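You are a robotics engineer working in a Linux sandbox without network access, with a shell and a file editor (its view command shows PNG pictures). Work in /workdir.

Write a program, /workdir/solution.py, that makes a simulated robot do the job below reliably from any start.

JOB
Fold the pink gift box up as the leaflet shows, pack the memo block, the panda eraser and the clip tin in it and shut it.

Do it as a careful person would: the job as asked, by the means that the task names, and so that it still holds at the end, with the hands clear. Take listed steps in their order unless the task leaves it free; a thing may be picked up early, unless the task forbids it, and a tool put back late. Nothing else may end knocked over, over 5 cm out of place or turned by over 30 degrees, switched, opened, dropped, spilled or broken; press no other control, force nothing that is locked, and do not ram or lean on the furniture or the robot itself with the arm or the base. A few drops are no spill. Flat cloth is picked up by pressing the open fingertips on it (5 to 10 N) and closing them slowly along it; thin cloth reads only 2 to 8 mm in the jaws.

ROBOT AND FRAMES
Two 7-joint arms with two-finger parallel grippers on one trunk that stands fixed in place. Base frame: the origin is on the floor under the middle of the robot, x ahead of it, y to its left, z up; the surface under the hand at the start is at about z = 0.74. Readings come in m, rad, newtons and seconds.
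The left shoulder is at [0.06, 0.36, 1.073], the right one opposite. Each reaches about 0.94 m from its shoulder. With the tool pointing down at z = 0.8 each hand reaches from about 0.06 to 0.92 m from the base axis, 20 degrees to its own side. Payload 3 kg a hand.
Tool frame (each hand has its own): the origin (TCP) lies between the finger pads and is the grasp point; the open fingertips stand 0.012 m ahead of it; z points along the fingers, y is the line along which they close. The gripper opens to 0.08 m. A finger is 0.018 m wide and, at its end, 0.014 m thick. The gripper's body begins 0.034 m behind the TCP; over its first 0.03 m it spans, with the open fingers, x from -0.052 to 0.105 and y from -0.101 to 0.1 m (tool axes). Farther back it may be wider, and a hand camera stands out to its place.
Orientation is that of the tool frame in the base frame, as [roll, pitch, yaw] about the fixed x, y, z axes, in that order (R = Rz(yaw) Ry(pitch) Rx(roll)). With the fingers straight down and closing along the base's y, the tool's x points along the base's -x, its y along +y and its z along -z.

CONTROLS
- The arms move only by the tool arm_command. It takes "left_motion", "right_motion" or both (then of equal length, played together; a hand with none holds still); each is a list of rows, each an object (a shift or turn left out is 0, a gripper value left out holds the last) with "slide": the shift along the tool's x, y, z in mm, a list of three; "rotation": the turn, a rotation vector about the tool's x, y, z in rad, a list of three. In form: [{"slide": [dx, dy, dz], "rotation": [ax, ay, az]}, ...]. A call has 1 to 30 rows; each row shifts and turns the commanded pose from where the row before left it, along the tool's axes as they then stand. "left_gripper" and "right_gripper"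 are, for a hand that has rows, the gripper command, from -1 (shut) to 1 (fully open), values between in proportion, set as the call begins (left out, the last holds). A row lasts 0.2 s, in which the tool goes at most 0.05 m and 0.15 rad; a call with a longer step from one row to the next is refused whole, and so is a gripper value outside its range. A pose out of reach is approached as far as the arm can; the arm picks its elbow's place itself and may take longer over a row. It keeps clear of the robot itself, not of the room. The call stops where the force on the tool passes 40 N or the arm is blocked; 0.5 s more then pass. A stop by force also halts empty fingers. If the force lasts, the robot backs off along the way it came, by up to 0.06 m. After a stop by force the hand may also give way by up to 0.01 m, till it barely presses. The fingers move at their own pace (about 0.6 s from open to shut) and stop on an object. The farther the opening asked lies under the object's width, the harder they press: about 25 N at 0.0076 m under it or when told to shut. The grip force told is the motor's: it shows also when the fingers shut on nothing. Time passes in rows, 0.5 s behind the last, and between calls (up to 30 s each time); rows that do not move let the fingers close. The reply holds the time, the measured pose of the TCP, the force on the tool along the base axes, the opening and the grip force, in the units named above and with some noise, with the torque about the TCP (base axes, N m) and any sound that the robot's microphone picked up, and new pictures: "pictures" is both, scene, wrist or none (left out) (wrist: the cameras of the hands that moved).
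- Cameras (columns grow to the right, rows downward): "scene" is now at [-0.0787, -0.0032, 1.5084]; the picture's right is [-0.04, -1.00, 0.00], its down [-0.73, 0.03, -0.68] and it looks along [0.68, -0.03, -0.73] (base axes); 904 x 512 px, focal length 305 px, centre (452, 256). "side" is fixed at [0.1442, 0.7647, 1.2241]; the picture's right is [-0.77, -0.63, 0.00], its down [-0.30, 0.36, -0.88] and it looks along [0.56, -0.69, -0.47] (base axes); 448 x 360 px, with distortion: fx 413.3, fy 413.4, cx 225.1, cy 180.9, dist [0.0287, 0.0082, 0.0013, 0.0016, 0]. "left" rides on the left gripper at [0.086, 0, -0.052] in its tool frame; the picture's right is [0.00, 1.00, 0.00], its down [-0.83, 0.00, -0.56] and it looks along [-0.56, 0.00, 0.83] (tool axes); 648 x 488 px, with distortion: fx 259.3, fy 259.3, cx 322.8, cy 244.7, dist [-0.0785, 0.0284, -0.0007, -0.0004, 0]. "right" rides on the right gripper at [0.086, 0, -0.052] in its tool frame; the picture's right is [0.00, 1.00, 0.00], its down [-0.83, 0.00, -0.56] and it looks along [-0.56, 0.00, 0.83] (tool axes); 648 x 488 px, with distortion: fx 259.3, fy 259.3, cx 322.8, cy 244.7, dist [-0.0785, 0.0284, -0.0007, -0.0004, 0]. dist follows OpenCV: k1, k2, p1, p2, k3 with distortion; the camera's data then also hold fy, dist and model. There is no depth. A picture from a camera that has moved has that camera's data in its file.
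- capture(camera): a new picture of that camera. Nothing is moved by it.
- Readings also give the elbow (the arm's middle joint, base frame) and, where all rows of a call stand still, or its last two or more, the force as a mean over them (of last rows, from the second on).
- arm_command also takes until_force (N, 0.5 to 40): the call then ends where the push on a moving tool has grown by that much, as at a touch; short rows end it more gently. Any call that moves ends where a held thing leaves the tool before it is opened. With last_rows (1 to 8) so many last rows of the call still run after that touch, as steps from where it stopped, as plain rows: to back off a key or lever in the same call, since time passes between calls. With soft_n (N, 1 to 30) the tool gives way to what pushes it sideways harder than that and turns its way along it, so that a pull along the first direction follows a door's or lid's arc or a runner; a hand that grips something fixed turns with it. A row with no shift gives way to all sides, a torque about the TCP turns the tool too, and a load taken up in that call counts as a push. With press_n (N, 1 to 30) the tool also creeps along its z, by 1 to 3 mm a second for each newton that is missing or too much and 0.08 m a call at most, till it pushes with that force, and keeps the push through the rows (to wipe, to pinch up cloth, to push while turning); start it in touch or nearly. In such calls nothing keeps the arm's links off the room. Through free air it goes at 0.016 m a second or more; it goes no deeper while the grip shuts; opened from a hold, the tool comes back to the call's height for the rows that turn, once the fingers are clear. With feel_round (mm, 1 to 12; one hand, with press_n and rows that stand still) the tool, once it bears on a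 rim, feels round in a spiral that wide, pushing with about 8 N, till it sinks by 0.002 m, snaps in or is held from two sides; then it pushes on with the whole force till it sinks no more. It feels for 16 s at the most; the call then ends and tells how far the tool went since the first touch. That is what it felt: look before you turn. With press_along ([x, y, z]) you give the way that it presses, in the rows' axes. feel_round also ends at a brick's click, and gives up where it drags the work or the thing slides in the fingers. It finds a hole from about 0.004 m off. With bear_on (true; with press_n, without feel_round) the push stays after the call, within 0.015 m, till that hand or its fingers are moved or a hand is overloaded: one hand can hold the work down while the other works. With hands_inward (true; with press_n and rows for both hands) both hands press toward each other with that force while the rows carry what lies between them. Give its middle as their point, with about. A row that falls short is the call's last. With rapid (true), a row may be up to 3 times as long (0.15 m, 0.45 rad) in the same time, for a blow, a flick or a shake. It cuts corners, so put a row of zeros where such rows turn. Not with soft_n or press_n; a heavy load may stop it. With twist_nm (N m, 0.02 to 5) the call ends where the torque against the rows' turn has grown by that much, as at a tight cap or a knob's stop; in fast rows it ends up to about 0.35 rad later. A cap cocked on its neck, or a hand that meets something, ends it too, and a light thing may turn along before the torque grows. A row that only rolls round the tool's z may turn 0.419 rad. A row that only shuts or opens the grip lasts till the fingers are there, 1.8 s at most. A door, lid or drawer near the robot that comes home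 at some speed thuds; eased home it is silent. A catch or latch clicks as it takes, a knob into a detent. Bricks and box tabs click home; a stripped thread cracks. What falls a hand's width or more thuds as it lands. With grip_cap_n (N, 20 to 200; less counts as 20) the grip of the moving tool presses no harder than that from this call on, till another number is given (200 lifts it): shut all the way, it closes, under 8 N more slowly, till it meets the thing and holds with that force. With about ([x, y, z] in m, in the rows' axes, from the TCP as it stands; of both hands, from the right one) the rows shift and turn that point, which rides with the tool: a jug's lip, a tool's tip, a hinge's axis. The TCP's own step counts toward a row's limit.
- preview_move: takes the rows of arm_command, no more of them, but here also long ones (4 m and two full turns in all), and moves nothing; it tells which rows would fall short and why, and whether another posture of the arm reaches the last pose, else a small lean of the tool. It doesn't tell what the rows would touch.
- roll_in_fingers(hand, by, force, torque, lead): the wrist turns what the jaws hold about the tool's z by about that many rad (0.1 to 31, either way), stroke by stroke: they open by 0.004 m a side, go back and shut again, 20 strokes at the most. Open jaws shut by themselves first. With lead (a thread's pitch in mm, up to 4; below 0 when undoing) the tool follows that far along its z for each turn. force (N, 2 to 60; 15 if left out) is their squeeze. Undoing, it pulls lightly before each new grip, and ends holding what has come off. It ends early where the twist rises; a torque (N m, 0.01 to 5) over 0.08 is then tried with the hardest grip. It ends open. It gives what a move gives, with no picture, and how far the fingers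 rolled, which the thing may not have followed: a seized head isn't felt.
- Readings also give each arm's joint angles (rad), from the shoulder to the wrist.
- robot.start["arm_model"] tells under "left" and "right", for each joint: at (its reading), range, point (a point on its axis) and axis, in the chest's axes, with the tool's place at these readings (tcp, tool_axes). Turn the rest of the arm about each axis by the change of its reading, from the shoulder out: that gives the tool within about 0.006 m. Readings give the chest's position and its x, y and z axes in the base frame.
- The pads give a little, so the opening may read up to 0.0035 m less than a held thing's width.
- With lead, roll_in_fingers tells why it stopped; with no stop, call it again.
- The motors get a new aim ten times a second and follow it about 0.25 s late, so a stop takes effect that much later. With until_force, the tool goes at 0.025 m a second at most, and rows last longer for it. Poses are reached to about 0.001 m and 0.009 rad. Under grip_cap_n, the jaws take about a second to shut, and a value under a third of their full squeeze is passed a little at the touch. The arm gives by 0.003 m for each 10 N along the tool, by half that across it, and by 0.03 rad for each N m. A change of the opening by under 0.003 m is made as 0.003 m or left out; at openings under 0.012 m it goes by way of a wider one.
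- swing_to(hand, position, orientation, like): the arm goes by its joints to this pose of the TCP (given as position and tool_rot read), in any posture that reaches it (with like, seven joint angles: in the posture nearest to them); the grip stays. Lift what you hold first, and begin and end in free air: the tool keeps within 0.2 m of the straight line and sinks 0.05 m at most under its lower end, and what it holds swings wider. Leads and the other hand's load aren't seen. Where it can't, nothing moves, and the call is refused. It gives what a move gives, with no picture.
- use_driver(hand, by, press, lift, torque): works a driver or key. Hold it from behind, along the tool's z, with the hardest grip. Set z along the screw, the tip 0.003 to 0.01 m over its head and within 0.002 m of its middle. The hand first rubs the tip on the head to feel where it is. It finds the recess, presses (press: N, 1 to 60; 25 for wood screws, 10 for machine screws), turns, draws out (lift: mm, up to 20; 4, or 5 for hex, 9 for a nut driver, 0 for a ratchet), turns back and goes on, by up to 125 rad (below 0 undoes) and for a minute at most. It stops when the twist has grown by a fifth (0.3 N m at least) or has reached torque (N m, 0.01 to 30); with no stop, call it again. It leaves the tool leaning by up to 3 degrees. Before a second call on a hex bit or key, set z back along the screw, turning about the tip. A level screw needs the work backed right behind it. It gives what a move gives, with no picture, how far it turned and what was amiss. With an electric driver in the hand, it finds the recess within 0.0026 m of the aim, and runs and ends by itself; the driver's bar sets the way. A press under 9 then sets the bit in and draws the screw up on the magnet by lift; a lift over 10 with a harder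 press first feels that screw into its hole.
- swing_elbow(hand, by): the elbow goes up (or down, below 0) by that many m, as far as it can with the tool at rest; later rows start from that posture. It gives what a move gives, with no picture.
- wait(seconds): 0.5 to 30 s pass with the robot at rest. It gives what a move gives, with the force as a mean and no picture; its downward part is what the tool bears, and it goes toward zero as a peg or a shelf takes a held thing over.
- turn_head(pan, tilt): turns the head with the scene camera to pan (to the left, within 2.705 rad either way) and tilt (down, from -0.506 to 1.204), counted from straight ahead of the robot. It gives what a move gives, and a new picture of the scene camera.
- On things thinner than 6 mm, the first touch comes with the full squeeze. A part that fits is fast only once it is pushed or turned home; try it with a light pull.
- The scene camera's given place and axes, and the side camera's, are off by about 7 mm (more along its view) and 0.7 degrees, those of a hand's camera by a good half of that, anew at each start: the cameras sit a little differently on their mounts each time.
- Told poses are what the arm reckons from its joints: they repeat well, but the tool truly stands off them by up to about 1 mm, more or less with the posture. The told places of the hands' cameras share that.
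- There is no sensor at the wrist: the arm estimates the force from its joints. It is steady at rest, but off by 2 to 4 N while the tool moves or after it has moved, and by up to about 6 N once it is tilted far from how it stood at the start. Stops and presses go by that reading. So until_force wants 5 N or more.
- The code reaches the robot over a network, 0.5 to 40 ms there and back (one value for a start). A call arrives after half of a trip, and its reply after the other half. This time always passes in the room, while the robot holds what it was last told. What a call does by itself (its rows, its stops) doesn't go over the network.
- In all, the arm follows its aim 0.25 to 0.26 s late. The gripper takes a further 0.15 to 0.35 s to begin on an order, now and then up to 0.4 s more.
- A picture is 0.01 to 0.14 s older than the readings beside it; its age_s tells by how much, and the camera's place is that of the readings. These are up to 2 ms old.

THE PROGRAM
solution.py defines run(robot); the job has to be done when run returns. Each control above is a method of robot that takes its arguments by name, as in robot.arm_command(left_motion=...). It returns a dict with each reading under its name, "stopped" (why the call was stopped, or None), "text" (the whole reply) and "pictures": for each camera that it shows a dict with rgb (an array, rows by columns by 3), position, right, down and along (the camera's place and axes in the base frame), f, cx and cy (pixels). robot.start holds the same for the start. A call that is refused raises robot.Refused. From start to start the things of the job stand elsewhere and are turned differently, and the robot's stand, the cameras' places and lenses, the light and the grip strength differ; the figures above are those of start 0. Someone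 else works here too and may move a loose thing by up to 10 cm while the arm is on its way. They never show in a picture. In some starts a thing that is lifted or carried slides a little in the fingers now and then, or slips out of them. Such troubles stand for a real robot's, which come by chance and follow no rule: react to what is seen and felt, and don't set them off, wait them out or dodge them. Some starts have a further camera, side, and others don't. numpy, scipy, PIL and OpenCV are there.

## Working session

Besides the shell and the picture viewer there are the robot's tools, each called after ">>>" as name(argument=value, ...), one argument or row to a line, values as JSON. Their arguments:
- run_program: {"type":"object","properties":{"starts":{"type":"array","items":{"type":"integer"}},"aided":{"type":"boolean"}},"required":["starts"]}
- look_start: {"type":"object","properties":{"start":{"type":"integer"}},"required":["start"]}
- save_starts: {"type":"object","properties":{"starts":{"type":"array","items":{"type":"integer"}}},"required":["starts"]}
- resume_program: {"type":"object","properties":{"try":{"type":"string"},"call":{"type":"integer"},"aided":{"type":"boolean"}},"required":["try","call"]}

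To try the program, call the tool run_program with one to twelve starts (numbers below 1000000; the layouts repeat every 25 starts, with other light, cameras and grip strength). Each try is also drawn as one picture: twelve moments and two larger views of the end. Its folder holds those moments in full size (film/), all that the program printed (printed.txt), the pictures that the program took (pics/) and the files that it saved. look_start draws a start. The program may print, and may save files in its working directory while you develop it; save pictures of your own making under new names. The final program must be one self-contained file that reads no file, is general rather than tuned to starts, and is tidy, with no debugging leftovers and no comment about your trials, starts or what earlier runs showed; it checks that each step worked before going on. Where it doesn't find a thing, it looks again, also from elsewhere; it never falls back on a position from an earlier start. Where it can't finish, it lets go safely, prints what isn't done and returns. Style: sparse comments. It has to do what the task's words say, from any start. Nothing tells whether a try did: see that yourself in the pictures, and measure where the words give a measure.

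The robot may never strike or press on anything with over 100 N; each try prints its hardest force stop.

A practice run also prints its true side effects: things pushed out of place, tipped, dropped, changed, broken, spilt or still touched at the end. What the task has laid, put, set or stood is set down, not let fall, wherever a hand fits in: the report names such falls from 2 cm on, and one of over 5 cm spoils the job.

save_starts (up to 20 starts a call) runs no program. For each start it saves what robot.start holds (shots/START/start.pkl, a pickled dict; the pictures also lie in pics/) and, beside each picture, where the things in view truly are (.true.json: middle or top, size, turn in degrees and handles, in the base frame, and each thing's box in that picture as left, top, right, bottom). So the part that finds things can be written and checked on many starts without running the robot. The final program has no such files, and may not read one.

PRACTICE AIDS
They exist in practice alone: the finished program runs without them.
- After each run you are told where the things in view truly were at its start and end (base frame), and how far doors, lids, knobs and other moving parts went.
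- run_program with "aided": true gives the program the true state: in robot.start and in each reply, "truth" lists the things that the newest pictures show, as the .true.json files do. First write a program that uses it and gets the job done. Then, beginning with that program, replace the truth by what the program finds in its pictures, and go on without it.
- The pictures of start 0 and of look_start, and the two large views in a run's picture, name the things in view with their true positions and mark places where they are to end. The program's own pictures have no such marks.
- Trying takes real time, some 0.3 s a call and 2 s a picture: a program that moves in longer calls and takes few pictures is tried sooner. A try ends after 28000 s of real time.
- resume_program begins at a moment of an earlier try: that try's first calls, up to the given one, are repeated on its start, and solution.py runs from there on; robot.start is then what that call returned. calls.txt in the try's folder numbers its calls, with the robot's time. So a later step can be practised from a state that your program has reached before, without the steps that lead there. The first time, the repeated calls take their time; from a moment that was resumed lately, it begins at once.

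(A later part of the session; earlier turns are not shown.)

```bash
cd /workdir/dev; cat job0.py main.py
```

```text
LEFT, RIGHT = ACROSS["left"], ACROSS["right"]
OTHER = {"left": "right", "right": "left"}
LOOKOUT = {"left": (vec(0, 70, 200), LEFT), "right": (vec(0, -120, 200), RIGHT)}
OVER_LID = vec(0, 280, 200), LEFT
OVER_ALL = vec(0, 240, 300), LEFT
HIGH_UP = vec(0, -100, 300), RIGHT
BESIDE = vec(-60, 20, 260), ALONG
AT_FRONT = vec(0, -190, 170), rx(20) @ RIGHT
NEAREST = 552                           # the least x of the box that leaves both arms room
ELBOW_OUT = [0.58, 1.0, 0.4, 1.2, -0.25, 0.6, -0.68]
SHOULDER, REACH = vec(60, -360), 780    # the right shoulder, and how far that hand reaches upright


class Worker:
    """Keeps track of the box, and moves the hands in its frame."""

    def __init__(self, robot):
        self.robot, self.arms = robot, Arms(robot)
        self.mounts = {camera: np.zeros(6) for camera in ("scene", *HANDS)}
        self.box, self.angles = Frame(600, 100, TABLE, 0), {}
        self.goal = self.tray = self.edge = None

    def go(self, hand, *poses, **options):
        return self.arms.move(hand, self.box, poses, **options)

    def where(self, hand):
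        return self.box.into(self.arms.pose(hand)[0])

    def above(self, hand, height):
        point, rot = self.arms.aim[hand]
        point = self.box.into(point)
        return vec(point[0], point[1], max(height, point[2])), self.box.axes.T @ rot

    def visit(self, hand, point, axes, height=110, slack=5, **options):
        """Goes up, over and down to a pose."""
        self.arms.let_up(hand)
        over = vec(point[0], point[1], max(height, point[2]))
        self.go(hand, self.above(hand, height), (over, axes), (point, axes), slack=np.inf, **options)
        if np.linalg.norm(self.where(hand) - point) > 2.5:
            self.arms.settle(hand)
            self.go(hand, (point, axes), slack=slack)

    def park(self, hand, point, axes):
        self.visit(hand, point, axes, height=min(point[2], 230), slack=np.inf, opening=80)

    def elbows_out(self):
        """Turns the forearms away from each other, with the hands at rest."""
        reply, (point, axes) = self.arms.reply, self.arms.pose("left")
        wrist, elbow = (joint[:2] - SHOULDER * (1, -1) for joint in (point - 250 * axes[:, 2], 1000 * vec(*reply["left_elbow"])))
        if np.linalg.det([wrist, elbow]) < -12 * np.linalg.norm(wrist):
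            self.arms.swing("left", self.robot.swing_elbow, by=0.1)
        if reply["right_joint angles"][2] < 0.3 or reply["right_joint angles"][4] > 0.2:
            self.arms.swing("right", self.robot.swing_to, position=reply["right_position"],
                            orientation=reply["right_tool_rot"], like=ELBOW_OUT)

    def retreat(self):
        for hand in sorted(HANDS, key=self.arms.bearing.__contains__) * 2:
            with contextlib.suppress(Stuck):
                self.arms.let_up(hand)
                self.go(hand, self.above(hand, 150), step=15, slack=np.inf)

    def persist(self, act, check, complaint, tries=4):
        """Does a step till a look shows that it is done."""
        for attempt in range(tries):
            try:
                act(attempt)
            except Stuck:
                self.retreat()
            try:
                if check():
                    return
            except Stuck:
                self.retreat()
        raise Failed(complaint)

    def view(self, camera):
        return View(camera, self.robot.capture(camera=camera)["pictures"][camera], self.mounts[camera])

    def view_from(self, hand, point, axes):
        self.park(hand, point, axes)
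        self.arms.wait(0.5)
        return self.view(hand)

    def fit(self, view, angles, ranges):
        fits = [measure(view, self.box, angles, ranges)]
        if fits[0].share < 0.62:
            rough = self.box
            for span, swing in ((140, 36), (40, 9)):
                rough = search_box([view], rough, angles, span, swing)[1]
            fits.append(measure(view, rough, angles, ranges))
        return max(fits, key=lambda fit: fit.good * fit.share)

    def look(self, hand, ranges=None, pose=None, guesses=({},)):
        """Brings the box's place and angles up to date. Returns how far it had moved."""
        point, axes = pose or LOOKOUT[hand]
        for aside in ((0, 0, 0), (-40, 0, 50), (30, 0, 110)):
            view = self.view_from(hand, point + aside, axes)
            fit = max((self.fit(view, {**self.angles, **guess}, ranges or {}) for guess in guesses),
                      key=lambda fit: fit.matched * fit.share)
            if fit.good:
                moved = fit.box.distance(self.box)
                self.box = fit.box
                self.angles = {name: angle for name, angle in fit.angles.items() if name in self.angles or abs(angle) > 3}
                return moved
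        raise Failed("the box can't be made out")

    def angle(self, name):
        return self.angles.get(name, 0)

    def least(self, names):
        return min(map(self.angle, names))

    def touch(self, hand, point, axes, opening):
        """Lowers the fingertips on the card. Returns whether they met it at the point's height."""
        self.visit(hand, vec(point[0], point[1], TIP + WALL + 12), axes, opening=opening)
        if self.go(hand, (point + UP * (TIP + 8), axes), step=5, until_force=9):
            self.go(hand, (point + UP * (TIP - 6), axes), step=2.5, until_force=6)
        return abs(self.where(hand)[2] - point[2] - TIP) < 7

    def secure(self, hand, point, axes, ranges=None, pose=None, newtons=24, opening=80):
        """One hand holds the card down, and the other looks whether it still lies where it was."""
        other = OTHER[hand]
        pose = pose or LOOKOUT[other]
        for _ in range(3):
            if self.box.distance(self.goal) > 60:
                self.fetch()
            held = hand in self.arms.bearing and np.linalg.norm((self.where(hand) - point)[:2]) < 10
            if not held:
                self.park(other, *pose)
                if hand == "right":
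                    self.visit(hand, vec(point[0], point[1], 120), axes, opening=opening)
                    self.elbows_out()
                held = self.touch(hand, point, axes, opening)
                if held:
                    self.arms.bear_on(hand, newtons)
            if self.look(other, ranges, pose) < 14 and held:
                return
            self.park(hand, *LOOKOUT[hand])
        raise Stuck("the box doesn't stay put")

    def find_blank(self):
        views = [View(camera, self.robot.start["pictures"][camera], self.mounts[camera]) for camera in (*HANDS, "scene")]
        for lookout in ((480, 150), (600, 300), (480, 0), None):
            score, self.box = search_box(views, Frame(600, 100, TABLE, 0), {}, 400, 90)
            if score > 0.5:
                return views
            if lookout:
                self.arms.move("left", WORLD, [(vec(*lookout, TABLE + 340), ALONG)], slack=np.inf)
                views = [self.view("left"), self.view("scene")]
        raise Failed("the flat box isn't to be seen")

    def find_tray(self, views):
        rough = search_tray(sorted(views, key=lambda view: view.camera != "right"), (600, -150), 400)[1]
        for x, y in (rough.origin[:2], (600, -200), (650, -380), (720, -120)):
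            lookout = vec(x - 60, min(y, self.box.origin[1] - 260), TABLE + 270)
            self.arms.move("right", WORLD, [(lookout, ALONG)], slack=np.inf)
            self.arms.wait(0.5)
            score, self.tray = search_tray([self.view("right")], (x, y), 200)
            if score > 0.4:
                return
        raise Failed("the tray isn't to be seen")

    def find_edge(self):
        square = rz(-self.box.yaw)
        self.park("right", square @ vec(-30, -260, 220), square @ RIGHT)
        for u, v, height in ((0, 70, 200), (-60, 0, 280), (-100, 60, 330)):
            self.edge = search_edge(self.view_from("left", vec(u, v, height), square @ LEFT), self.box)
            if self.edge:
                return
        raise Failed("the table's edge isn't to be seen")

    def tray_reach(self):
        return self.tray.origin[1] + (block(*TRAY) @ self.tray.axes.T)[:, 1].max()

    def calibrate(self):
        """Finds how the hand cameras sit on their mounts, from turned views of the flat box."""
        poses = {"left": ((0, 70, 200, -90), (-10, 80, 260, 0), (40, 160, 230, -115)),
                 "right": ((-10, -120, 260, 0), (20, -130, 170, 115), (0, -120, 200, 90))}
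        for _ in range(3):
            back = rz(-self.box.yaw / 2)
            views = [self.view_from(hand, back @ pose[:3], back @ back @ rz(pose[3]) @ ALONG)
                     for hand in HANDS for pose in poses[hand]]
            box = search_box(views[:1], self.box, {}, 40, 9)[1]
            for count in (1, 3, 6):
                fit = Fit(views[:count], box, {}, calibrate=HANDS, reaches=(14, 10, 6, 4, 3))
                box = fit.box
            if all(Fit([view.moved(fit.mounts)], box, {}, reaches=(3,)).share > 0.55 for view in views):
                self.box = box
                self.mounts.update(fit.mounts)
                return
            self.box = search_box(views[::-1], self.box, {}, 160, 45)[1]
        raise Failed("the views of the box don't agree")

    def lay_out(self):
        """Drags the flat box under two fingertips till it lies about square where both hands reach it."""
        def drag(attempt):
            way, swing = self.goal.origin - self.box.origin, self.goal.yaw - self.box.yaw
            way = way + V * np.clip((7 * (abs(swing) - 8) - np.linalg.norm(way)) / 2, 0, 80)     # it turns only while it slides
            if not self.touch("left", vec(0, 30, CARD), LEFT, 80):
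                return
            grip = self.where("left")
            count = int(np.clip(np.linalg.norm(way) / 5, 8, 27))
            frames = [Frame(*(self.box.origin + 1.1 * way * s), self.box.yaw + np.clip(1.3 * swing, -45, 45) * s ** 1.5)
                      for s in np.r_[0, 0, np.linspace(0, 1, count)]]
            try:
                self.arms.move("left", WORLD, [(frame.out(grip), frame.axes @ LEFT) for frame in frames], press_n=12)
            finally:
                self.arms.bearing.add("left")
                point, axes = self.arms.pose("left")
                turned = np.degrees(Rotation.from_matrix(axes @ (self.box.axes @ LEFT).T).as_rotvec()[2])
                slid = (point - self.box.out(grip)) * (1, 1, 0)
                self.box = Frame(*(self.box.origin + 0.85 * slid), self.box.yaw + 0.55 * turned)

        def lies_well():
            self.look("left")
            near_edge = vec(-SIDE - WALL, 55, 0)
            way = self.goal.out(near_edge) - self.box.out(near_edge)
            return abs(way[0]) < 18 and abs(self.goal.origin[1] - self.box.origin[1]) < 22 and abs(self.box.yaw) < 13

        aside = np.minimum(self.goal.origin, self.box.origin) + (-30, -260, 220)
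        self.park("right", self.box.into(aside), rz(-self.box.yaw) @ RIGHT)
        if not lies_well():
            self.persist(drag, lies_well, "the box won't slide into reach", tries=8)

    def shift(self):
        """Slides the box to its goal by a wall that stands."""
        if self.angle("inner") > 60:
            hand, grasp, thickness = "right", (vec(0, -EAR, 28 + TIP), ALONG), 10
        else:
            hand, grasp, thickness = "left", (vec(SIDE, 0, 24 + TIP), LEFT), CARD

        def slide(attempt):
            self.visit(hand, grasp[0] + 35 * UP, grasp[1], opening=36)
            if self.go(hand, grasp, step=5, until_force=8):
                try:
                    self.arms.grip(hand, 0)
                    if -3 < self.arms.opening(hand) - thickness < 6:
                        self.box = self.goal
                        self.go(hand, grasp, step=12)
                finally:
                    self.arms.grip(hand, 36)

        def arrived():
            self.look(hand)
            return self.box.distance(self.goal) < 12

        if self.box.distance(self.goal) > 12:
            self.park(OTHER[hand], *(OVER_LID if hand == "right" else (vec(0, -220, 200), RIGHT)))
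            self.persist(slide, arrived, "the box won't slide")

    def fetch(self):
        if self.angle("far") > 70:
            self.shift()
        else:
            self.lay_out()


def run(robot):
    job = Job(robot)
    steps = [
        ("laying the box out", job.prepare),
        ("the side walls", job.fold_sides),
        ("the back ears", lambda: job.fold_ears(1)),
        ("the front ears", lambda: job.fold_ears(-1)),
        ("the front wall", job.raise_front),
        ("the tabs", job.roll_front),
        ("the wings and the flap", job.fold_lid),
        ("the back wall", job.fold_back),
        ("the packing", job.pack_all),
        ("shutting the lid", job.shut),
    ]
    for done, (_, step) in enumerate(steps):
        try:
            step()
        except (Failed, Stuck, robot.Refused) as trouble:
            job.let_go()
            print(f"Stopped: {trouble}. Not done: {', '.join(name for name, _ in steps[done:])}.")
            return
    print("The box is folded, packed and shut.")
```

```bash
cd /workdir/dev; cat fold.py
```

```text
def pusher(hinge, out, axes):
    """The pose for a fingertip whose leading lower edge is so far out from a crease and so high."""
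    k = int(abs(axes[:, 1] @ out) > abs(axes[:, 0] @ out))
    corner = -np.sign(axes[:, k] @ out) * FINGER[k] * axes[:, k] + TIP * axes[:, 2]
    corner = corner + np.sign(-axes[2, 1 - k]) * FINGER[1 - k] * axes[:, 1 - k] * (abs(axes[2, 1 - k]) > 0.02)
    return lambda reach, height: (hinge + out * reach + UP * height - corner, axes)


def by_finger(corner, tilt, opening):
    """The pose, closing along v, that puts the inner corner of the fingertip toward the lid at a (v, z)."""
    axes = rx(tilt) @ ALONG
    return vec(0, *corner) - opening / 2 * axes[:, 1] - TIP * axes[:, 2], axes


def on_inner(front, top, inner, tilt, opening):
    """One fingertip on the inner wall's outer face, with whichever of its corners comes first."""
    slope = front + top + inner
    leading = FINGER[1] * (slope + tilt < 180)
    corner = vec(-END, 1.5) + 1.5 * vec(-sind(slope), -cosd(slope)) - leading * vec(cosd(tilt), sind(tilt))
    for length, a in ((WALL, front), (ROLL, front + top), (32 + leading, slope)):
        corner += length * vec(-cosd(a), sind(a))
    return by_finger(corner, tilt, opening)


def by_flap(back, flap):
    """The pose that pinches the flap while the lid and the back wall lie in one plane."""
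    point = vec(0, END, 1.5) + (WALL + LID) * vec(0, cosd(back), sind(back)) + 28 * vec(0, cosd(back + flap), sind(back + flap))
    return point, rx(back + flap - 90) @ ALONG


def on_lid(wall, lid, length):
    """The left fingertip on the lid's outer face; late in the arc it rolls onto its rear edge."""
    a = wall + lid
    tilt = min(50, 195 - a)
    axes = rx(-tilt) @ LEFT
    rolled = a > 180 - tilt
    length -= 2 * FINGER[0] * rolled
    point = vec(0, END + WALL * cosd(wall) + length * cosd(a) + 1.5 * sind(a),
                1.5 + WALL * sind(wall) + length * sind(a) - 1.5 * cosd(a))
    return point - TIP * axes[:, 2] - (1 if rolled else -1) * FINGER[0] * axes[:, 0], axes


def astride(lid):
    """One left finger on the lid, the other behind the back wall."""
    axes = rx(lid - 98) @ ALONG
    length = 79 * axes[1, 1] / sind(lid) - 2
    point = vec(0, END - length * sind(lid) + 1.5 * cosd(lid), 1.5 + WALL + length * cosd(lid) + 1.5 * sind(lid))
    return point + 40 * axes[:, 1] - TIP * axes[:, 2], axes


class Folder(Worker):
    """The single strokes. A crease keeps little more than half its bend, so each is bent well past its angle."""

    def pry(self, hand, hinge, out, length, axes, angle=50):
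        """Lifts a flat panel by its edge, far enough that it stays off the table."""
        tip, preload = pusher(hinge, out, axes), 5
        dip = 0.4 if out[0] < 0 else -0.7       # a push away from the robot bends the arm down by itself
        self.visit(hand, *tip(length + 7, 16), opening=0)
        self.go(hand, tip(length + 7, 6), step=3)
        self.go(hand, tip(length + 7, -4), step=0.7, until_force=6)
        ground = self.where(hand)[2] - tip(0, 0)[0][2]
        for low in ground - 0.8 * np.arange(3):
            self.go(hand, tip(length + 7, ground + 1), step=8)
            self.go(hand, tip(length + 7, low + 0.5), step=0.7)
            idle = self.arms.force(hand)
            if not self.go(hand, tip(length - 8, low + 0.5), step=1.5, until_force=6):
                break
        else:
            raise Stuck("the fingertip finds no edge")
        edge = (self.where(hand) - tip(0, 0)[0]) @ out
        self.go(hand, tip(edge + 2, low + 0.5), tip(edge + 2, low + dip), tip(edge - preload, low + dip), step=1.8)
        preload += np.clip((10 - (self.arms.force(hand) - idle) @ self.box.axes @ out) / 2, 0, 2)
        self.go(hand, tip(edge - preload, low + dip + 0.4))
        for part in np.array_split(np.linspace(0, angle, 13)[1:], 3):
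            self.go(hand, *[tip(edge - preload - length * (1 - cosd(a)), low + length * sind(a)) for a in part],
                    step=0.09 * length)
        self.arms.wait(1)
        self.go(hand, tip(length + 8, 0.55 * length), step=8)

    def bend(self, hand, hinge, out, length, axes, angle, dwell):
        tip, below = pusher(hinge, out, axes), 9

        def on(a):
            radius, drop = (length, below) if a <= 90 else (length - below, 0)
            return tip(radius * cosd(a) + 1.5 * sind(a) - 3, 1.5 - 1.5 * cosd(a) + radius * sind(a) - drop)

        self.visit(hand, *tip(length + 6, on(18)[0][2] - tip(0, 0)[0][2]), opening=0)
        for part in np.array_split(np.linspace(18, angle, 18), 2):
            self.go(hand, *[on(a) for a in part], step=7)
        self.arms.wait(dwell)
        self.go(hand, on((angle + 95) / 2), on(95), tip(22, length - below), step=15)

    def tuck_ear(self, hand, side, end, axes):
        """Ploughs an ear round with one finger while the other backs the side wall."""
        def at(inward, along, z=30, opening=34):
            return vec(side * (SIDE - inward + opening / 2), end * (EAR + along + FINGER[0]), z + TIP), axes

        self.visit(hand, *at(-32, 42), opening=34)
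        if not self.go(hand, at(-14, 42), at(5, 35.5, 32), at(17, 21, 33.5), at(22, 4, 33.5), at(22, -12, 32),
                       step=5, until_force=12):
            self.go(hand, at(10, 42, 34), step=5)
            raise Stuck("an ear jams")
        try:
            self.go(hand, at(20, -24, 30, 22), at(18, -38, 30, 20), step=4, opening=20)
            self.arms.wait(5)
        finally:
            self.go(hand, at(19, -20, 30, 20), at(19, 12, 30, 20), step=8)

    def roll_in(self, bias):
        """One finger tips the inner wall over and down while the other keeps the front wall from falling back.

        The front wall stays short of upright, or it would push the ears under the inner wall."""
        hand, wide = "right", 45
        front, top, inner = map(self.angle, ("front", "top", "inner"))

        def behind(tilt, z, opening, gap=0):
            """The outer fingertip so high behind the front wall."""
            slack = (3 - bias) * min(1, tilt / 20) + gap
            corner = -END - 0.7 - slack + opening * cosd(tilt), z + opening * sind(tilt)
            return by_finger(corner, tilt, opening)

        if top + inner < 66:
            states = [*np.linspace((front, top, inner, 25), (88 + bias, top, inner, 32), 6),
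                      *np.linspace((88 + bias, top, inner, 32), (85 + bias, 66 - inner, inner, 36), 7)[1:]]
            way_in = [on_inner(*state, wide) for state in states]
            self.visit(hand, way_in[0][0] - 25 * V, way_in[0][1], height=130, opening=wide)
            self.go(hand, *way_in, step=4)
        else:       # the walls are curled enough to be taken straight from behind
            self.visit(hand, *behind(44, 46, wide, 53), height=130, opening=wide)
            self.go(hand, behind(44, 33, wide, 35), behind(44, 34, wide), step=4)
        for tilt, z, opening in ((36, 22, wide), (24, 24, 40), (10, 25, 35)):
            if not self.go(hand, behind(tilt, z, opening), step=2.5, opening=opening, until_force=17):
                self.go(hand, behind(24, 34, wide), behind(36, 36, wide), behind(40, 36, wide, 45), step=6, opening=wide)
                raise Stuck("the inner wall jams")
        for z in (18, 12, 6):
            self.go(hand, behind(0, z, 31), step=2.5, opening=31, until_force=22)

    def pinch_front(self, tilt):
        """Squeezes the two walls together and rocks the tabs into their slots."""
        hand = "right"
        for _ in range(2):
            self.go(hand, (vec(0, -73, 6 + TIP), ALONG), step=2, opening=0)
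        for a in range(5, tilt + 1, 5):
            self.go(hand, (vec(0, -END - 1.5, 8) + rx(a) @ vec(0, 10.5 - 0.28 * a, TIP), rx(a) @ ALONG), step=1)
            self.arms.wait(0.5)
        self.go(hand, (vec(0, -EAR, 7 + TIP), ALONG), step=1)
        self.arms.wait(1)
        self.go(hand, (vec(0, -76, 8 + TIP), ALONG), step=2, opening=31)
        self.arms.wait(1)

    def raise_back(self):
        """Swings the back wall up by the flap, and gives the flap its bend again on the way back."""
        hand = "left"
        point, axes = by_flap(0, 70)
        self.visit(hand, point + vec(0, 13, 25), axes, height=150, opening=40)
        self.go(hand, (point + 13 * V, axes), (point, axes), step=5)
        try:
            self.arms.grip(hand, 0)
            if self.arms.opening(hand) > 0.8:
                for part in np.array_split(np.linspace((0, 70), (91, 25), 25)[1:], 3):
                    self.go(hand, *[by_flap(*state) for state in part], step=8, slack=25)
                self.arms.wait(4)
                self.go(hand, *[by_flap(*state) for state in np.linspace((91, 25), (42, 98), 14)[1:]], step=8, slack=25)
                self.arms.wait(2)
        finally:
            self.arms.grip(hand, 40)
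        point, axes = self.above(hand, 0)
        self.go(hand, (point - 45 * axes[:, 2], axes), step=8)

    def open_lid(self):
        """Pushes a lid that has sprung up well back, or it would come down before the back wall is upright."""
        tip, back, lid = pusher(END * V, -V, LEFT), self.angle("back"), self.angle("lid")
        path = [tip(6 * sind(b + a) - WALL * cosd(b) - 147 * cosd(b + a), WALL * sind(b) + 147 * sind(b + a) + 6 * cosd(b + a))
                for b, a in (*np.linspace((back, lid), (0, lid), 5), *np.linspace((0, lid), (0, 23), 4))]
        self.visit("left", path[0][0] - 55 * V, LEFT, height=260, opening=0)
        self.go("left", *path, step=5, until_force=14)
        self.arms.wait(4)
        self.go("left", path[-3], (path[-4][0] + vec(0, -70, 50), LEFT), step=15)

    def swing_lid(self):
        """The back wall comes upright before the lid goes down, or the wings would land on the ears."""
        hand = "left"
        self.visit(hand, *on_lid(25, 0, 215), height=260, opening=0)
        self.go(hand, on_lid(25, 0, 130))
        self.go(hand, *[on_lid(a, 0, 128 + a / 30) for a in (45, 60, 75)], step=15)
        if self.go(hand, *[on_lid(90, a, 131 + a / 25) for a in (0, 10, 20, 30, 38)], step=5, until_force=14):
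            self.go("right", (vec(0, -130, 70), rx(35) @ RIGHT), (vec(0, -170, 110), rx(45) @ RIGHT), opening=40)
            if self.go(hand, *[on_lid(90, a, 133) for a in (48, 58, 65, 73)], step=5, until_force=14):
                return
        raise Stuck("the lid jams")

    def tuck(self):
        """The left hand takes lid and back wall between its fingers, the right pushes the flap in."""
        low, tip = (pusher(vec(0, 0, 0), -V, rx(tilt) @ RIGHT) for tilt in (45, 33))
        self.go("right", low(73, 152), low(42, 131), opening=44)
        self.go("right", low(42, 106.5), step=6)
        self.go("left", self.above("left", 150))
        point, axes = astride(70)
        self.go("left", (point + vec(0, 39, 70), axes), (point + vec(0, 14, 30), axes), opening=80)
        if not self.go("left", (point + 9 * V, axes), (point, axes), step=4, until_force=14):
            raise Stuck("the fingers miss the back wall")
        self.go("right", low(57, 130))
        for extra in (0, 2, 4):
            self.go("right", tip(110, 125), tip(98, 103), step=20)
            self.go("right", tip(92, 91), tip(88.5, 85), tip(82, 79.5), tip(74.5, 76), tip(63.5 - extra, 75), step=2)
            for lid, height in ((73, 73), (76, 71), (79, 69)):
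                self.go("right", tip(64 - extra, height), step=4)
                self.go("left", astride(lid), step=4)
            self.go("right", tip(81, 74), tip(156, 110), step=15)
            self.go("left", *[astride(lid) for lid in (82, 85, 88, 90, 92, 93)], step=2, until_force=12)
            if self.where("left")[2] < astride(93)[0][2] + 3.5:
                break
            self.go("left", *[astride(lid) for lid in (84, 77, 70)], step=3)        # the flap has stayed outside
        self.arms.wait(3)
        point, axes = self.above("left", 0)
        self.go("left", (point + vec(0, 4, 7), axes), (point + vec(0, 4, 17), axes), (point + vec(0, 4, 100), axes), step=10)
```

```bash
cd /workdir/dev; cat pack.py job1.py
```

```text
class Packer(Folder):
    CARRY = WALL + 36       # the TCP's height with an item in the hand

    def __init__(self, robot):
        super().__init__(robot)
        self.items, self.source = {}, None

    def floor(self, place):
        if (np.abs(self.box.into(place.origin)[:2]) < (SIDE, END)).all():
            return TABLE + CARD
        return TRAY_FLOOR if (np.abs(self.tray.into(place.origin)[:2]) < vec(*TRAY) / 2).all() else TABLE

    def sight(self, view, name, around, span):
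        score, place = search_item(view, ITEMS[name], around.origin, span, self.floor(around))
        if self.floor(place) != self.floor(around):
            score, place = search_item(view, ITEMS[name], place.origin, 10, self.floor(place))
        if score > ITEMS[name].enough:
            self.items[name] = place
            return place

    def bearing_of(self, place):
        """A place's direction from the right shoulder, and how far it lies beyond the upright hand's reach."""
        x, y = place.origin[:2] - SHOULDER
        return np.degrees(np.arctan2(y, x)), max(0, np.hypot(x, y) - REACH)

    def over(self, place, height):
        """The right hand's pose over a place, in the box's frame. It leans for far places."""
        direction, beyond = self.bearing_of(place)
        lean = min(22, beyond / 3.1 / max(0.5, cosd(place.yaw - direction)))
        axes = rz(place.yaw - self.box.yaw) @ ry(-lean) @ ALONG
        return self.box.into(place.origin + UP * height) - 7 * axes[:, 2] * (1, 1, 0), axes

    def survey(self, name):
        """Looks for an item where it was last, then over the tray, the box and the table around."""
        middle = (self.box.origin + self.tray.origin) / 2
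        spots = [self.items.get(name, self.tray).origin, self.tray.origin, self.box.origin, middle,
                 middle + 130 * U, self.tray.origin - 160 * V, middle - 130 * U, self.tray.origin + 130 * U]
        for spot in spots:
            around = Frame(*spot, 0)
            view = self.view_from("right", *self.over(Frame(*(spot - 30 * U), 0), 230))
            for other in ITEMS:
                if other in self.items and other != name:
                    self.sight(view, other, self.items[other], 60)
                elif other != name:
                    self.sight(view, other, around, 200)
            place = self.sight(view, name, around, 200)
            if place:
                return place
        raise Failed(f"the {name} isn't to be seen")

    def clearance(self, name, place, spread):
        """The least room that the other items leave for fingers so far to either side of a place."""
        tips = [place.out(s * spread * V) for s in (1, -1)]
        return min((np.linalg.norm((tip - other.origin)[:2]) - 42 for tip in tips
                    for key, other in self.items.items() if key != name), default=50)

    def grasp_on(self, name, place):
        """The grasp, as a frame whose y the jaws close along, that leaves the fingers most room."""
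        direction, beyond = self.bearing_of(place)

        def merit(grasp):
            gaps = [self.clearance(name, grasp, 42), 12]
            if self.floor(place) == TABLE + CARD:
                gaps += [(vec(SIDE - 17, END - 20) - np.abs(self.box.into(grasp.out(s * 42 * V))[:2])).min() for s in (1, -1)]
            return min(gaps) - abs(grasp.yaw - direction) * (1 + beyond) / 20

        yaws = place.yaw + 90 + max(ITEMS[name].period, 10) * np.arange(-36, 37)
        return max((Frame(*place.origin[:2], self.floor(place), yaw) for yaw in yaws if -50 <= yaw < 130), key=merit)

    def spot_for(self, name):
        """The item's place in the box, or the nearest one that is free."""
        own_u, own_v, yaw = ITEMS[name].place
        own = self.box.out(vec(own_u, own_v, CARD))
        spots = [Frame(*self.box.out(vec(u, v, CARD)), self.box.yaw + yaw)
                 for u in (own_u, -42, -20, 0, 20, 42) for v in (own_v, -20, 0, 52 if yaw else 32)]
        return max(spots, key=lambda spot: min(self.clearance(name, spot, 36), self.clearance(name, spot, 0) - 16, 0)
                   - np.linalg.norm(spot.origin - own) / 50)

    def holding(self):
        return 44 < self.arms.opening("right") < 54

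    def pick(self, name):
        """Returns whether the item hangs in the right hand."""
        hand, place = "right", self.survey(name)
        for _ in range(3):
            seen = self.sight(self.view_from(hand, *self.over(self.grasp_on(name, place), 100)), name, place, 60)
            if seen is None:
                return False
            place, steady = seen, np.linalg.norm(seen.origin - place.origin) < 12
            if steady:
                break
        self.source = grasp = self.grasp_on(name, place)
        self.go(hand, self.over(grasp, 85), self.over(grasp, TIP + 58), opening=70)
        if self.go(hand, self.over(grasp, TIP + 7), step=5, until_force=7):
            self.arms.grip(hand, 0)
            if self.holding():
                self.go(hand, self.above(hand, self.CARRY), step=15, carrying=True)
                return self.holding()
        self.arms.grip(hand, 70)
        self.go(hand, self.above(hand, self.CARRY))
        return False

    def set_down(self, spot):
        """Lowers the load, and lets go only where it has come down to the floor. Returns whether the hand is free."""
        hand = "right"
        self.go(hand, self.above(hand, self.CARRY), self.over(spot, TABLE + self.CARRY - spot.origin[2]), step=20, carrying=True)
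        if self.holding() and self.go(hand, self.over(spot, TIP + 27), step=5, until_force=6, carrying=True):
            self.go(hand, self.over(spot, TIP + 2), step=2, until_force=5, carrying=True)
        free = not self.holding() or self.where(hand)[2] < TIP + 25
        if free:
            self.arms.grip(hand, 62)
        self.go(hand, self.above(hand, self.CARRY), step=20, carrying=True)
        return free

    def packed(self, name):
        if self.holding():
            return False
        place = self.survey(name)
        corners = np.array([self.box.into(place.out(corner)) for corner in ITEMS[name].corners])
        return (np.abs(corners[:, 0]) < 80).all() and (np.abs(corners[:, 1] - 6) < 68).all()

    def pack(self, name):
        def act(attempt):
            if not self.holding() and self.box.distance(self.goal) > 30:
                self.shift()
                self.park("left", *OVER_ALL)
            if self.holding() or self.pick(name):
                self.look("left", pose=OVER_ALL)
                spot = self.spot_for(name)
                if self.box.distance(self.goal) < 40 and self.set_down(spot):
                    self.items[name] = spot
                else:
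                    self.set_down(self.source)

        self.persist(act, lambda: self.packed(name), f"the {name} isn't in the box", tries=7)

    def pack_all(self):
        missing = list(ITEMS)
        for _ in range(3):
            for name in missing:
                self.pack(name)
            missing = [name for name in ITEMS if not self.packed(name)]
            if not missing:
                return
        raise Failed(f"the {missing[0]} doesn't stay in the box")


class Job(Packer):
    """The steps. Near panels are pried from the table or from over its edge, never from right at the edge.

    For far panels the box is kept near that edge, so that the hand stays off the leaflet behind."""

    def prepare(self):
        self.find_tray(self.find_blank())
        self.calibrate()
        self.find_edge()
        x = self.edge + 95 if self.edge >= 450 else max(NEAREST, self.edge + 185)
        self.goal = Frame(x, max(180, self.tray_reach() + 230), TABLE, 0)
        self.lay_out()

    def fold_sides(self):
        ranges = {side: (0, 99) for side in SIDES.values()}
        goals = {-1: self.goal, 1: Frame(min(self.goal.origin[0], self.edge + 125), self.goal.origin[1], TABLE, 0)}

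        def hold(s, on_base):
            if goals[s].distance(self.goal) > 1:
                self.goal = goals[s]
                self.fetch()
            if on_base:
                self.secure("right", vec(10, -66, CARD), rx(18) @ RIGHT)
            else:
                self.secure("right", vec(10, -160, CARD), rx(5) @ RIGHT, ranges)

        def act(attempt):
            for s in (-1, 1):
                if self.angle(SIDES[s]) < 12:
                    hold(s, self.angle("far") < 40)
                    self.pry("left", vec(s * SIDE, 55, 0), s * U, WALL, LEFT)
                    self.angles[SIDES[s]] = 21
            for s in (1, -1):
                if self.angle(SIDES[s]) < 80:
                    hold(s, False)
                    if self.least(ranges) < 12:
                        return
                    self.bend("left", vec(s * SIDE, 0, 0), s * U, WALL, rx(-8) @ LEFT, 158, 6)
                    self.angles[SIDES[s]] = 86

        def stand():
            self.look("left", ranges)
            return self.least(ranges) >= 80

        self.persist(act, stand, "the side walls don't stand", tries=8)

    def fold_ears(self, end):
        hand, axes = ("left", LEFT) if end > 0 else ("right", rx(12) @ RIGHT)
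        ears = {f"{side} {ENDS[end]} ear": s for s, side in SIDES.items()}
        x = max(NEAREST, self.edge + 45)
        self.goal = Frame(x, max(180, self.tray_reach() + 222), TABLE, -np.clip((x - 560) / 6, 0, 6))

        def act(attempt):
            self.shift()
            if end > 0:
                self.secure("right", vec(10, -160, CARD), RIGHT)
            else:
                self.secure("left", vec(10, 170, CARD), LEFT)
            for ear, s in ears.items():
                if self.angle(ear) < 70:
                    self.tuck_ear(hand, s, end, axes)
                    self.angles[ear] = 91

        def stay_in():
            self.look(hand, {ear: (-12, 108) for ear in ears})
            return self.least(ears) >= 70

        self.persist(act, stay_in, "the ears don't stay in")

    def raise_front(self):
        def act(attempt):
            if self.angle("front") < 16:
                self.secure("left", vec(0, 45, CARD), rx(-12) @ ALONG, pose=(vec(0, -150, 200), RIGHT), opening=0)
                self.pry("right", vec(0, -END, 0), -V, FRONT, ALONG, 52)
                self.angles["front"] = 22
            self.secure("left", vec(10, 190, CARD), LEFT, {"front": (0, 60)}, newtons=15)
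            if self.angle("front") >= 16:
                self.bend("right", vec(0, -END, 0), -V, FRONT, ALONG, 92, 2)
                self.angles.update(front=48, top=4, inner=1)

        def is_up():
            self.look("right", {"front": (0, 75), "top": (0, 60)})
            return self.angle("front") > 38

        self.persist(act, is_up, "the front wall doesn't come up", tries=7)

    def roll_front(self):
        heard = len(self.arms.sounds)

        def clicked():
            return any("click" in sound for sound in self.arms.sounds[heard:])

        def act(attempt):
            if attempt:
                self.secure("left", vec(10, 190, CARD), LEFT, pose=HIGH_UP, newtons=15)
            try:
                self.roll_in((0, -2, 1, -3)[attempt])
                for tilt in (15, 20, 25):
                    if not clicked():
                        self.pinch_front(tilt)
            finally:
                self.arms.grip("right", max(34, self.arms.opening("right") + 8))
            self.go("right", self.above("right", 110), step=15)

        def locked():
            if clicked():
                self.angles.update(front=89, top=83, inner=97)
                self.look("right", {"front": (30, 96)})
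            else:
                self.angles.update(front=51, top=56, inner=25)
                self.look("right", {"front": (30, 96), "top": (0, 90), "inner": (0, 75)}, HIGH_UP)
            return clicked() and self.angle("front") > 80

        self.persist(act, locked, "the tabs aren't in their slots")

    def fold_lid(self):
        """Creases the wings and the flap while the lid still lies flat and can be held down."""
        y = max(80, self.tray_reach() + 110)
        furthest = min(600, SHOULDER[0] + np.sqrt(840 ** 2 - (y + 175 - SHOULDER[1]) ** 2))
        x = np.clip(furthest, self.edge + 45, self.edge + 100) if self.edge >= 445 else max(NEAREST, self.edge + 155)
        wings = {f"{side} wing": s for s, side in SIDES.items()}
        hinge, axes = vec(0, END + WALL + LID, 0), rx(-17) @ LEFT

        def hold(x):
            self.goal = Frame(x, y, TABLE, 0)
            self.shift()
            self.secure("right", vec(np.clip(furthest - x, -25, 0), 165, CARD), rx(18) @ RIGHT, pose=OVER_LID, newtons=26, opening=30)

        def act(attempt):
            for wing, s in wings.items():
                if self.angle(wing) < 86:
                    hold(min(x, self.edge + 155) if s > 0 else x)
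                    if self.angle(wing) < 12:
                        self.pry("left", vec(s * LID_SIDE, 260, 0), s * U, WING, axes)
                    self.bend("left", vec(s * LID_SIDE, 260, 0), s * U, WING, axes, 154 + 3 * attempt, 5)
                    self.angles[wing] = 88
            if self.angle("flap") < 45:
                hold(x)
            if self.angle("flap") < 12:
                self.pry("left", hinge + 50 * U, V, FLAP, ALONG)
            if self.angle("flap") < 45:
                self.bend("left", hinge, V, FLAP, LEFT, 98, 2)
                self.angles["flap"] = 56

        def stay_up():
            self.look("left", {name: (0, 99) for name in (*wings, "flap")}, OVER_LID)
            return self.least(wings) >= 86 and self.angle("flap") >= 45

        self.persist(act, stay_up, "the lid's wings and flap don't stay up", tries=8)

    def hold_front(self, pose=OVER_ALL):
        self.secure("right", vec(0, -86, WALL + 4), rx(35) @ RIGHT, pose=pose, newtons=18, opening=60)

    def fold_back(self):
        def act(attempt):
            if self.angle("flap") < 40 and self.angle("back") < 8:
                self.fold_lid()
            self.goal = Frame(max(self.goal.origin[0], self.edge + 102), self.goal.origin[1], TABLE, 0)
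            self.shift()
            self.hold_front()
            self.raise_back()
            self.angles.update(back=32, lid=4)

        def is_up():
            self.look("left", {"back": (0, 72), "lid": (0, 45), "flap": (0, 75)}, OVER_ALL)
            return self.angle("back") + self.angle("lid") / 2 > 25

        self.persist(act, is_up, "the back wall stays flat")

    def shut(self):
        self.goal = Frame(self.goal.origin[0], max(self.goal.origin[1], self.tray_reach() + 140), TABLE, 0)
        guesses = [dict(back=back, lid=lid, flap=flap)
                   for back, lid, flap in ((88, 93, 86), (52, 51, 44), (76, 51, 44), (45, 10, 55))]

        def act(attempt):
            self.shift()
            if self.angle("lid") > 38:
                self.hold_front(BESIDE)
                self.open_lid()
                self.angles.update(back=6, lid=30)
                self.look("left", {"back": (0, 45), "lid": (0, 45), "flap": (0, 75)}, OVER_ALL)
            self.hold_front()
            self.swing_lid()
            self.box = Frame(*self.box.out(-10 * V), self.box.yaw)
            self.angles.update(back=90, lid=71)
            self.look("right", pose=AT_FRONT)
            self.tuck()

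        def stays_shut():
            self.park("right", *AT_FRONT)
            self.park("left", *BESIDE)
            self.arms.wait(3)
            self.look("left", pose=BESIDE, guesses=guesses)
            return self.angle("back") + self.angle("lid") > 170

        self.persist(act, stays_shut, "the lid doesn't stay shut")

    def let_go(self):
        """Puts a load back where it was taken from, and lifts the open hands away."""
        with contextlib.suppress(Stuck, self.robot.Refused):
            if self.source and self.holding():
                self.set_down(self.source)
        with contextlib.suppress(Stuck, self.robot.Refused):
            self.retreat()
```

```bash
cd /workdir; cat dev/lg.sh; cat build.sh; cat dev/p.py | head -80; ls runs | tail -12; ls runs/060_start65
```

```text
#!/bin/sh
# lg.sh run from to [width]
awk -v a=$2 -v b=$3 '{ if ($1 ~ /^[0-9]+$/) n=$1; if (n>=a && n<=b && $2!="capture" && !($2=="wait" && NF==2)) print }' /workdir/runs/*$1/log.txt | sed 's/  */ /g; s/\[ /[/g; s/ \]/]/g; s/(the readings.*//' | cut -c1-${4:-170}
cd /workdir; cat dev/core.py dev/shape.py dev/see.py dev/job0.py dev/fold.py dev/pack.py dev/job1.py dev/dbg.py dev/p.py > solution.py; python3 -m py_compile solution.py

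STAGES=[('prepare',),('fold_sides',),('fold_ears',1),('fold_ears',-1),('raise_front',),('roll_front',),('fold_lid',),('fold_back',),('pack_all',),('shut',)]
RESUME=None
def run(robot):
    j=DJob(robot); todo=STAGES
    if RESUME: j.restore('/workdir/runs/'+RESUME[0]); todo=STAGES[RESUME[1]:RESUME[2]]
    try:
        for s in todo: j.do(*s)
        say('all done t=%.0f'%j.spy.time)
    except (Failed,Stuck) as e: say('FAILED in',j.stage,e,'call',j.spy.n)
057_start56
057_start58
058_start11
058_start15
059_start59
059_start61
059_start64
059_start65
060_start63
060_start65
060_start67
060_start72
calls.txt
film
film.png
joints.txt
log.txt
pics
printed.txt
solution.py
state037.pkl
state246.pkl
state278.pkl
state300.pkl
state339.pkl
state382.pkl
state465.pkl
state490.pkl
state563.pkl
state606.pkl
v001.pkl
v002.pkl
v003.pkl
v004.pkl
v005.pkl
v006.pkl
v007.pkl
v008.pkl
v009.pkl
v010.pkl
v011.pkl
v012.pkl
v013.pkl
v014.pkl
v015.pkl
v016.pkl
v017.pkl
v018.pkl
v019.pkl
v020.pkl
v021.pkl
v022.pkl
v023.pkl
v024.pkl
v025.pkl
v026.pkl
v027.pkl
v028.pkl
v029.pkl
v030.pkl
v031.pkl
v032.pkl
v033.pkl
v034.pkl
v035.pkl
v036.pkl
v037.pkl
v038.pkl
v039.pkl
v040.pkl
v041.pkl
v042.pkl
v043.pkl
v044.pkl
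v045.pkl
v046.pkl
v047.pkl
v048.pkl
v049.pkl
v050.pkl
v051.pkl
v052.pkl
v053.pkl
v054.pkl
v055.pkl
v056.pkl
v057.pkl
v058.pkl
v059.pkl
v060.pkl
v061.pkl
v062.pkl
v063.pkl
```

```bash
cd /workdir; sh dev/lg.sh 060_start65 108 132 210; echo ...; sh dev/lg.sh 060_start65 156 164 210
```

```text
108 r [6.3 -161.9 28.8] e[-1.2 -0.4 13.7] F [0 1 1] w80 |o1 [0 0 2] -1 
109 r [-33.1 -261. 220.6] F [0 1 0] w80 |o2 [0 0 2] -1 
110 l [0.1 70.3 199.7] F [-1 1 0] w80 |o1 [0 0 2] -1 
FIT v17 left good 153 0.79 at [541.8 180.1] 0.6 doubt [0.3 0.3 0.1] err [0.1 0.1] 0.1 
113 l [0.1 30.2 72.9] F [0 1 -1] w80 |o2 [0 0 2] -1 
114 l [-0.4 30.5 22.4] F [-1 0 -1] w80 |o2 [0 0 2] -1 
115 l [-0.1 30.8 15.3] e[-0.1 0.8 6.6] F [-1 1 -1] w80 |o2 [0 0 1] -1 TOUCH
HARD at call 116
116 l [8. 29.6 15.] e[-46.4 -0.5 -0.3] F [-1 0 -1] w80 |o2 [5 -1 1] -1 stopped in row 6 (left hand): the force on the tool passed its limit at 40 N 
RETREAT Stuck('stopped in row 6 (left hand): the force on the tool passed its limit at 40 N (the r call 116
117 r [-38.9 -259.4 220.4] F [-1 2 0] w80 |o2 [-2 0 1] -0 
118 l [1.2 31. 40.2] e[0.2 0.4 25.2] F [0 0 -1] w80 |o2 [-2 0 1] -0 
119 l [0.9 30.7 149.5] F [-1 1 0] w80 |o3 [-2 0 1] -0 
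120 r [-39. -259.4 220.4] F [-1 2 0] w80 |o1 [-2 0 1] -0 
121 l [1. 30.5 149.4] F [-1 1 0] w80 |o2 [-2 0 1] -0 
122 l [-0.1 69.9 199.] F [-1 1 -2] w80 |o2 [-2 0 1] -0 
FIT v18 left good 152 0.78 at [547.4 179.1] 0.6 doubt [0.3 0.3 0.1] err [0.1 0.4] 0.2 
125 l [-0.1 29.5 72.3] F [-1 1 0] w80 |o2 [0 0 1] -1 
126 l [0.3 29.6 22.7] F [-1 0 -1] w80 |o3 [0 0 1] -1 
127 l [0.8 29.3 15.2] e[0.8 -0.7 6.5] F [-1 1 0] w80 |o3 [0 0 1] -1 TOUCH
HARD at call 128
128 l [18.6 29.7 15.3] e[-30.6 -0. 0.1] F [-1 1 0] w80 |o2 [11 0 1] 0 stopped in row 7 (left hand): the force on the tool passed its limit at 40 N 
RETREAT Stuck('stopped in row 7 (left hand): the force on the tool passed its limit at 40 N (the r call 128
129 r [-53.6 -259.5 220.4] F [0 2 0] w80 |o1 [-5 -1 1] 0 
130 l [3.6 29. 39.8] e[0.1 -0.3 24.5] F [0 1 -2] w80 |o2 [-5 -1 1] 0 
131 l [3.8 28.9 150.8] F [0 0 -2] w80 |o2 [-5 -1 1] 0 
132 r [-53.6 -259.5 220.4] F [-1 2 0] w80 |o2 [-5 -1 1] 0 
...
156 l [-161.1 55.4 12.3] e[-0.1 0.4 4.6] F [-1 1 1] w0/18N |o25 [1 1 1] -0 TOUCH
157 l [-160.6 55.1 13.3] F [-1 1 0] w0/18N |o25 [1 1 1] -0 
158 l [-160.7 55.1 13.2] F [-1 1 0] w0/18N |o25 [1 1 1] -0 
159 l [-151.4 55.7 12.9] e[-5.4 0.7 0.1] F [0 0 0] w0/18N |o23 [2 1 1] -0 TOUCH
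160 l [-149.6 54.7 12.2] e[-3.2 -0.3 -0.5] F [-8 2 1] w0/19N |o22 [3 1 1] -0 ls=5 
HARD at call 161
161 l [-148.2 55.2 12.4] e[-3.1 0.2 -0.7] F [0 0 0] w0/18N |o5 [5 1 1] -1 stopped in row 1 (right hand): the force on the tool passed its limit at 40 N 
RETREAT Stuck('stopped in row 1 (right hand): the force on the tool passed its limit at 40 N (the call 161
162 l [-147.2 55.3 149.9] F [0 1 -2] w0/18N |o3 [6 1 2] -1 
163 r [13.7 -64.4 41.3] e[3.5 1. 24.8] F [-2 1 0] w80 |o2 [6 1 2] -1 
164 r [13.3 -64.5 149.7] F [-1 2 -1] w80 |o2 [6 1 2] -1 
```

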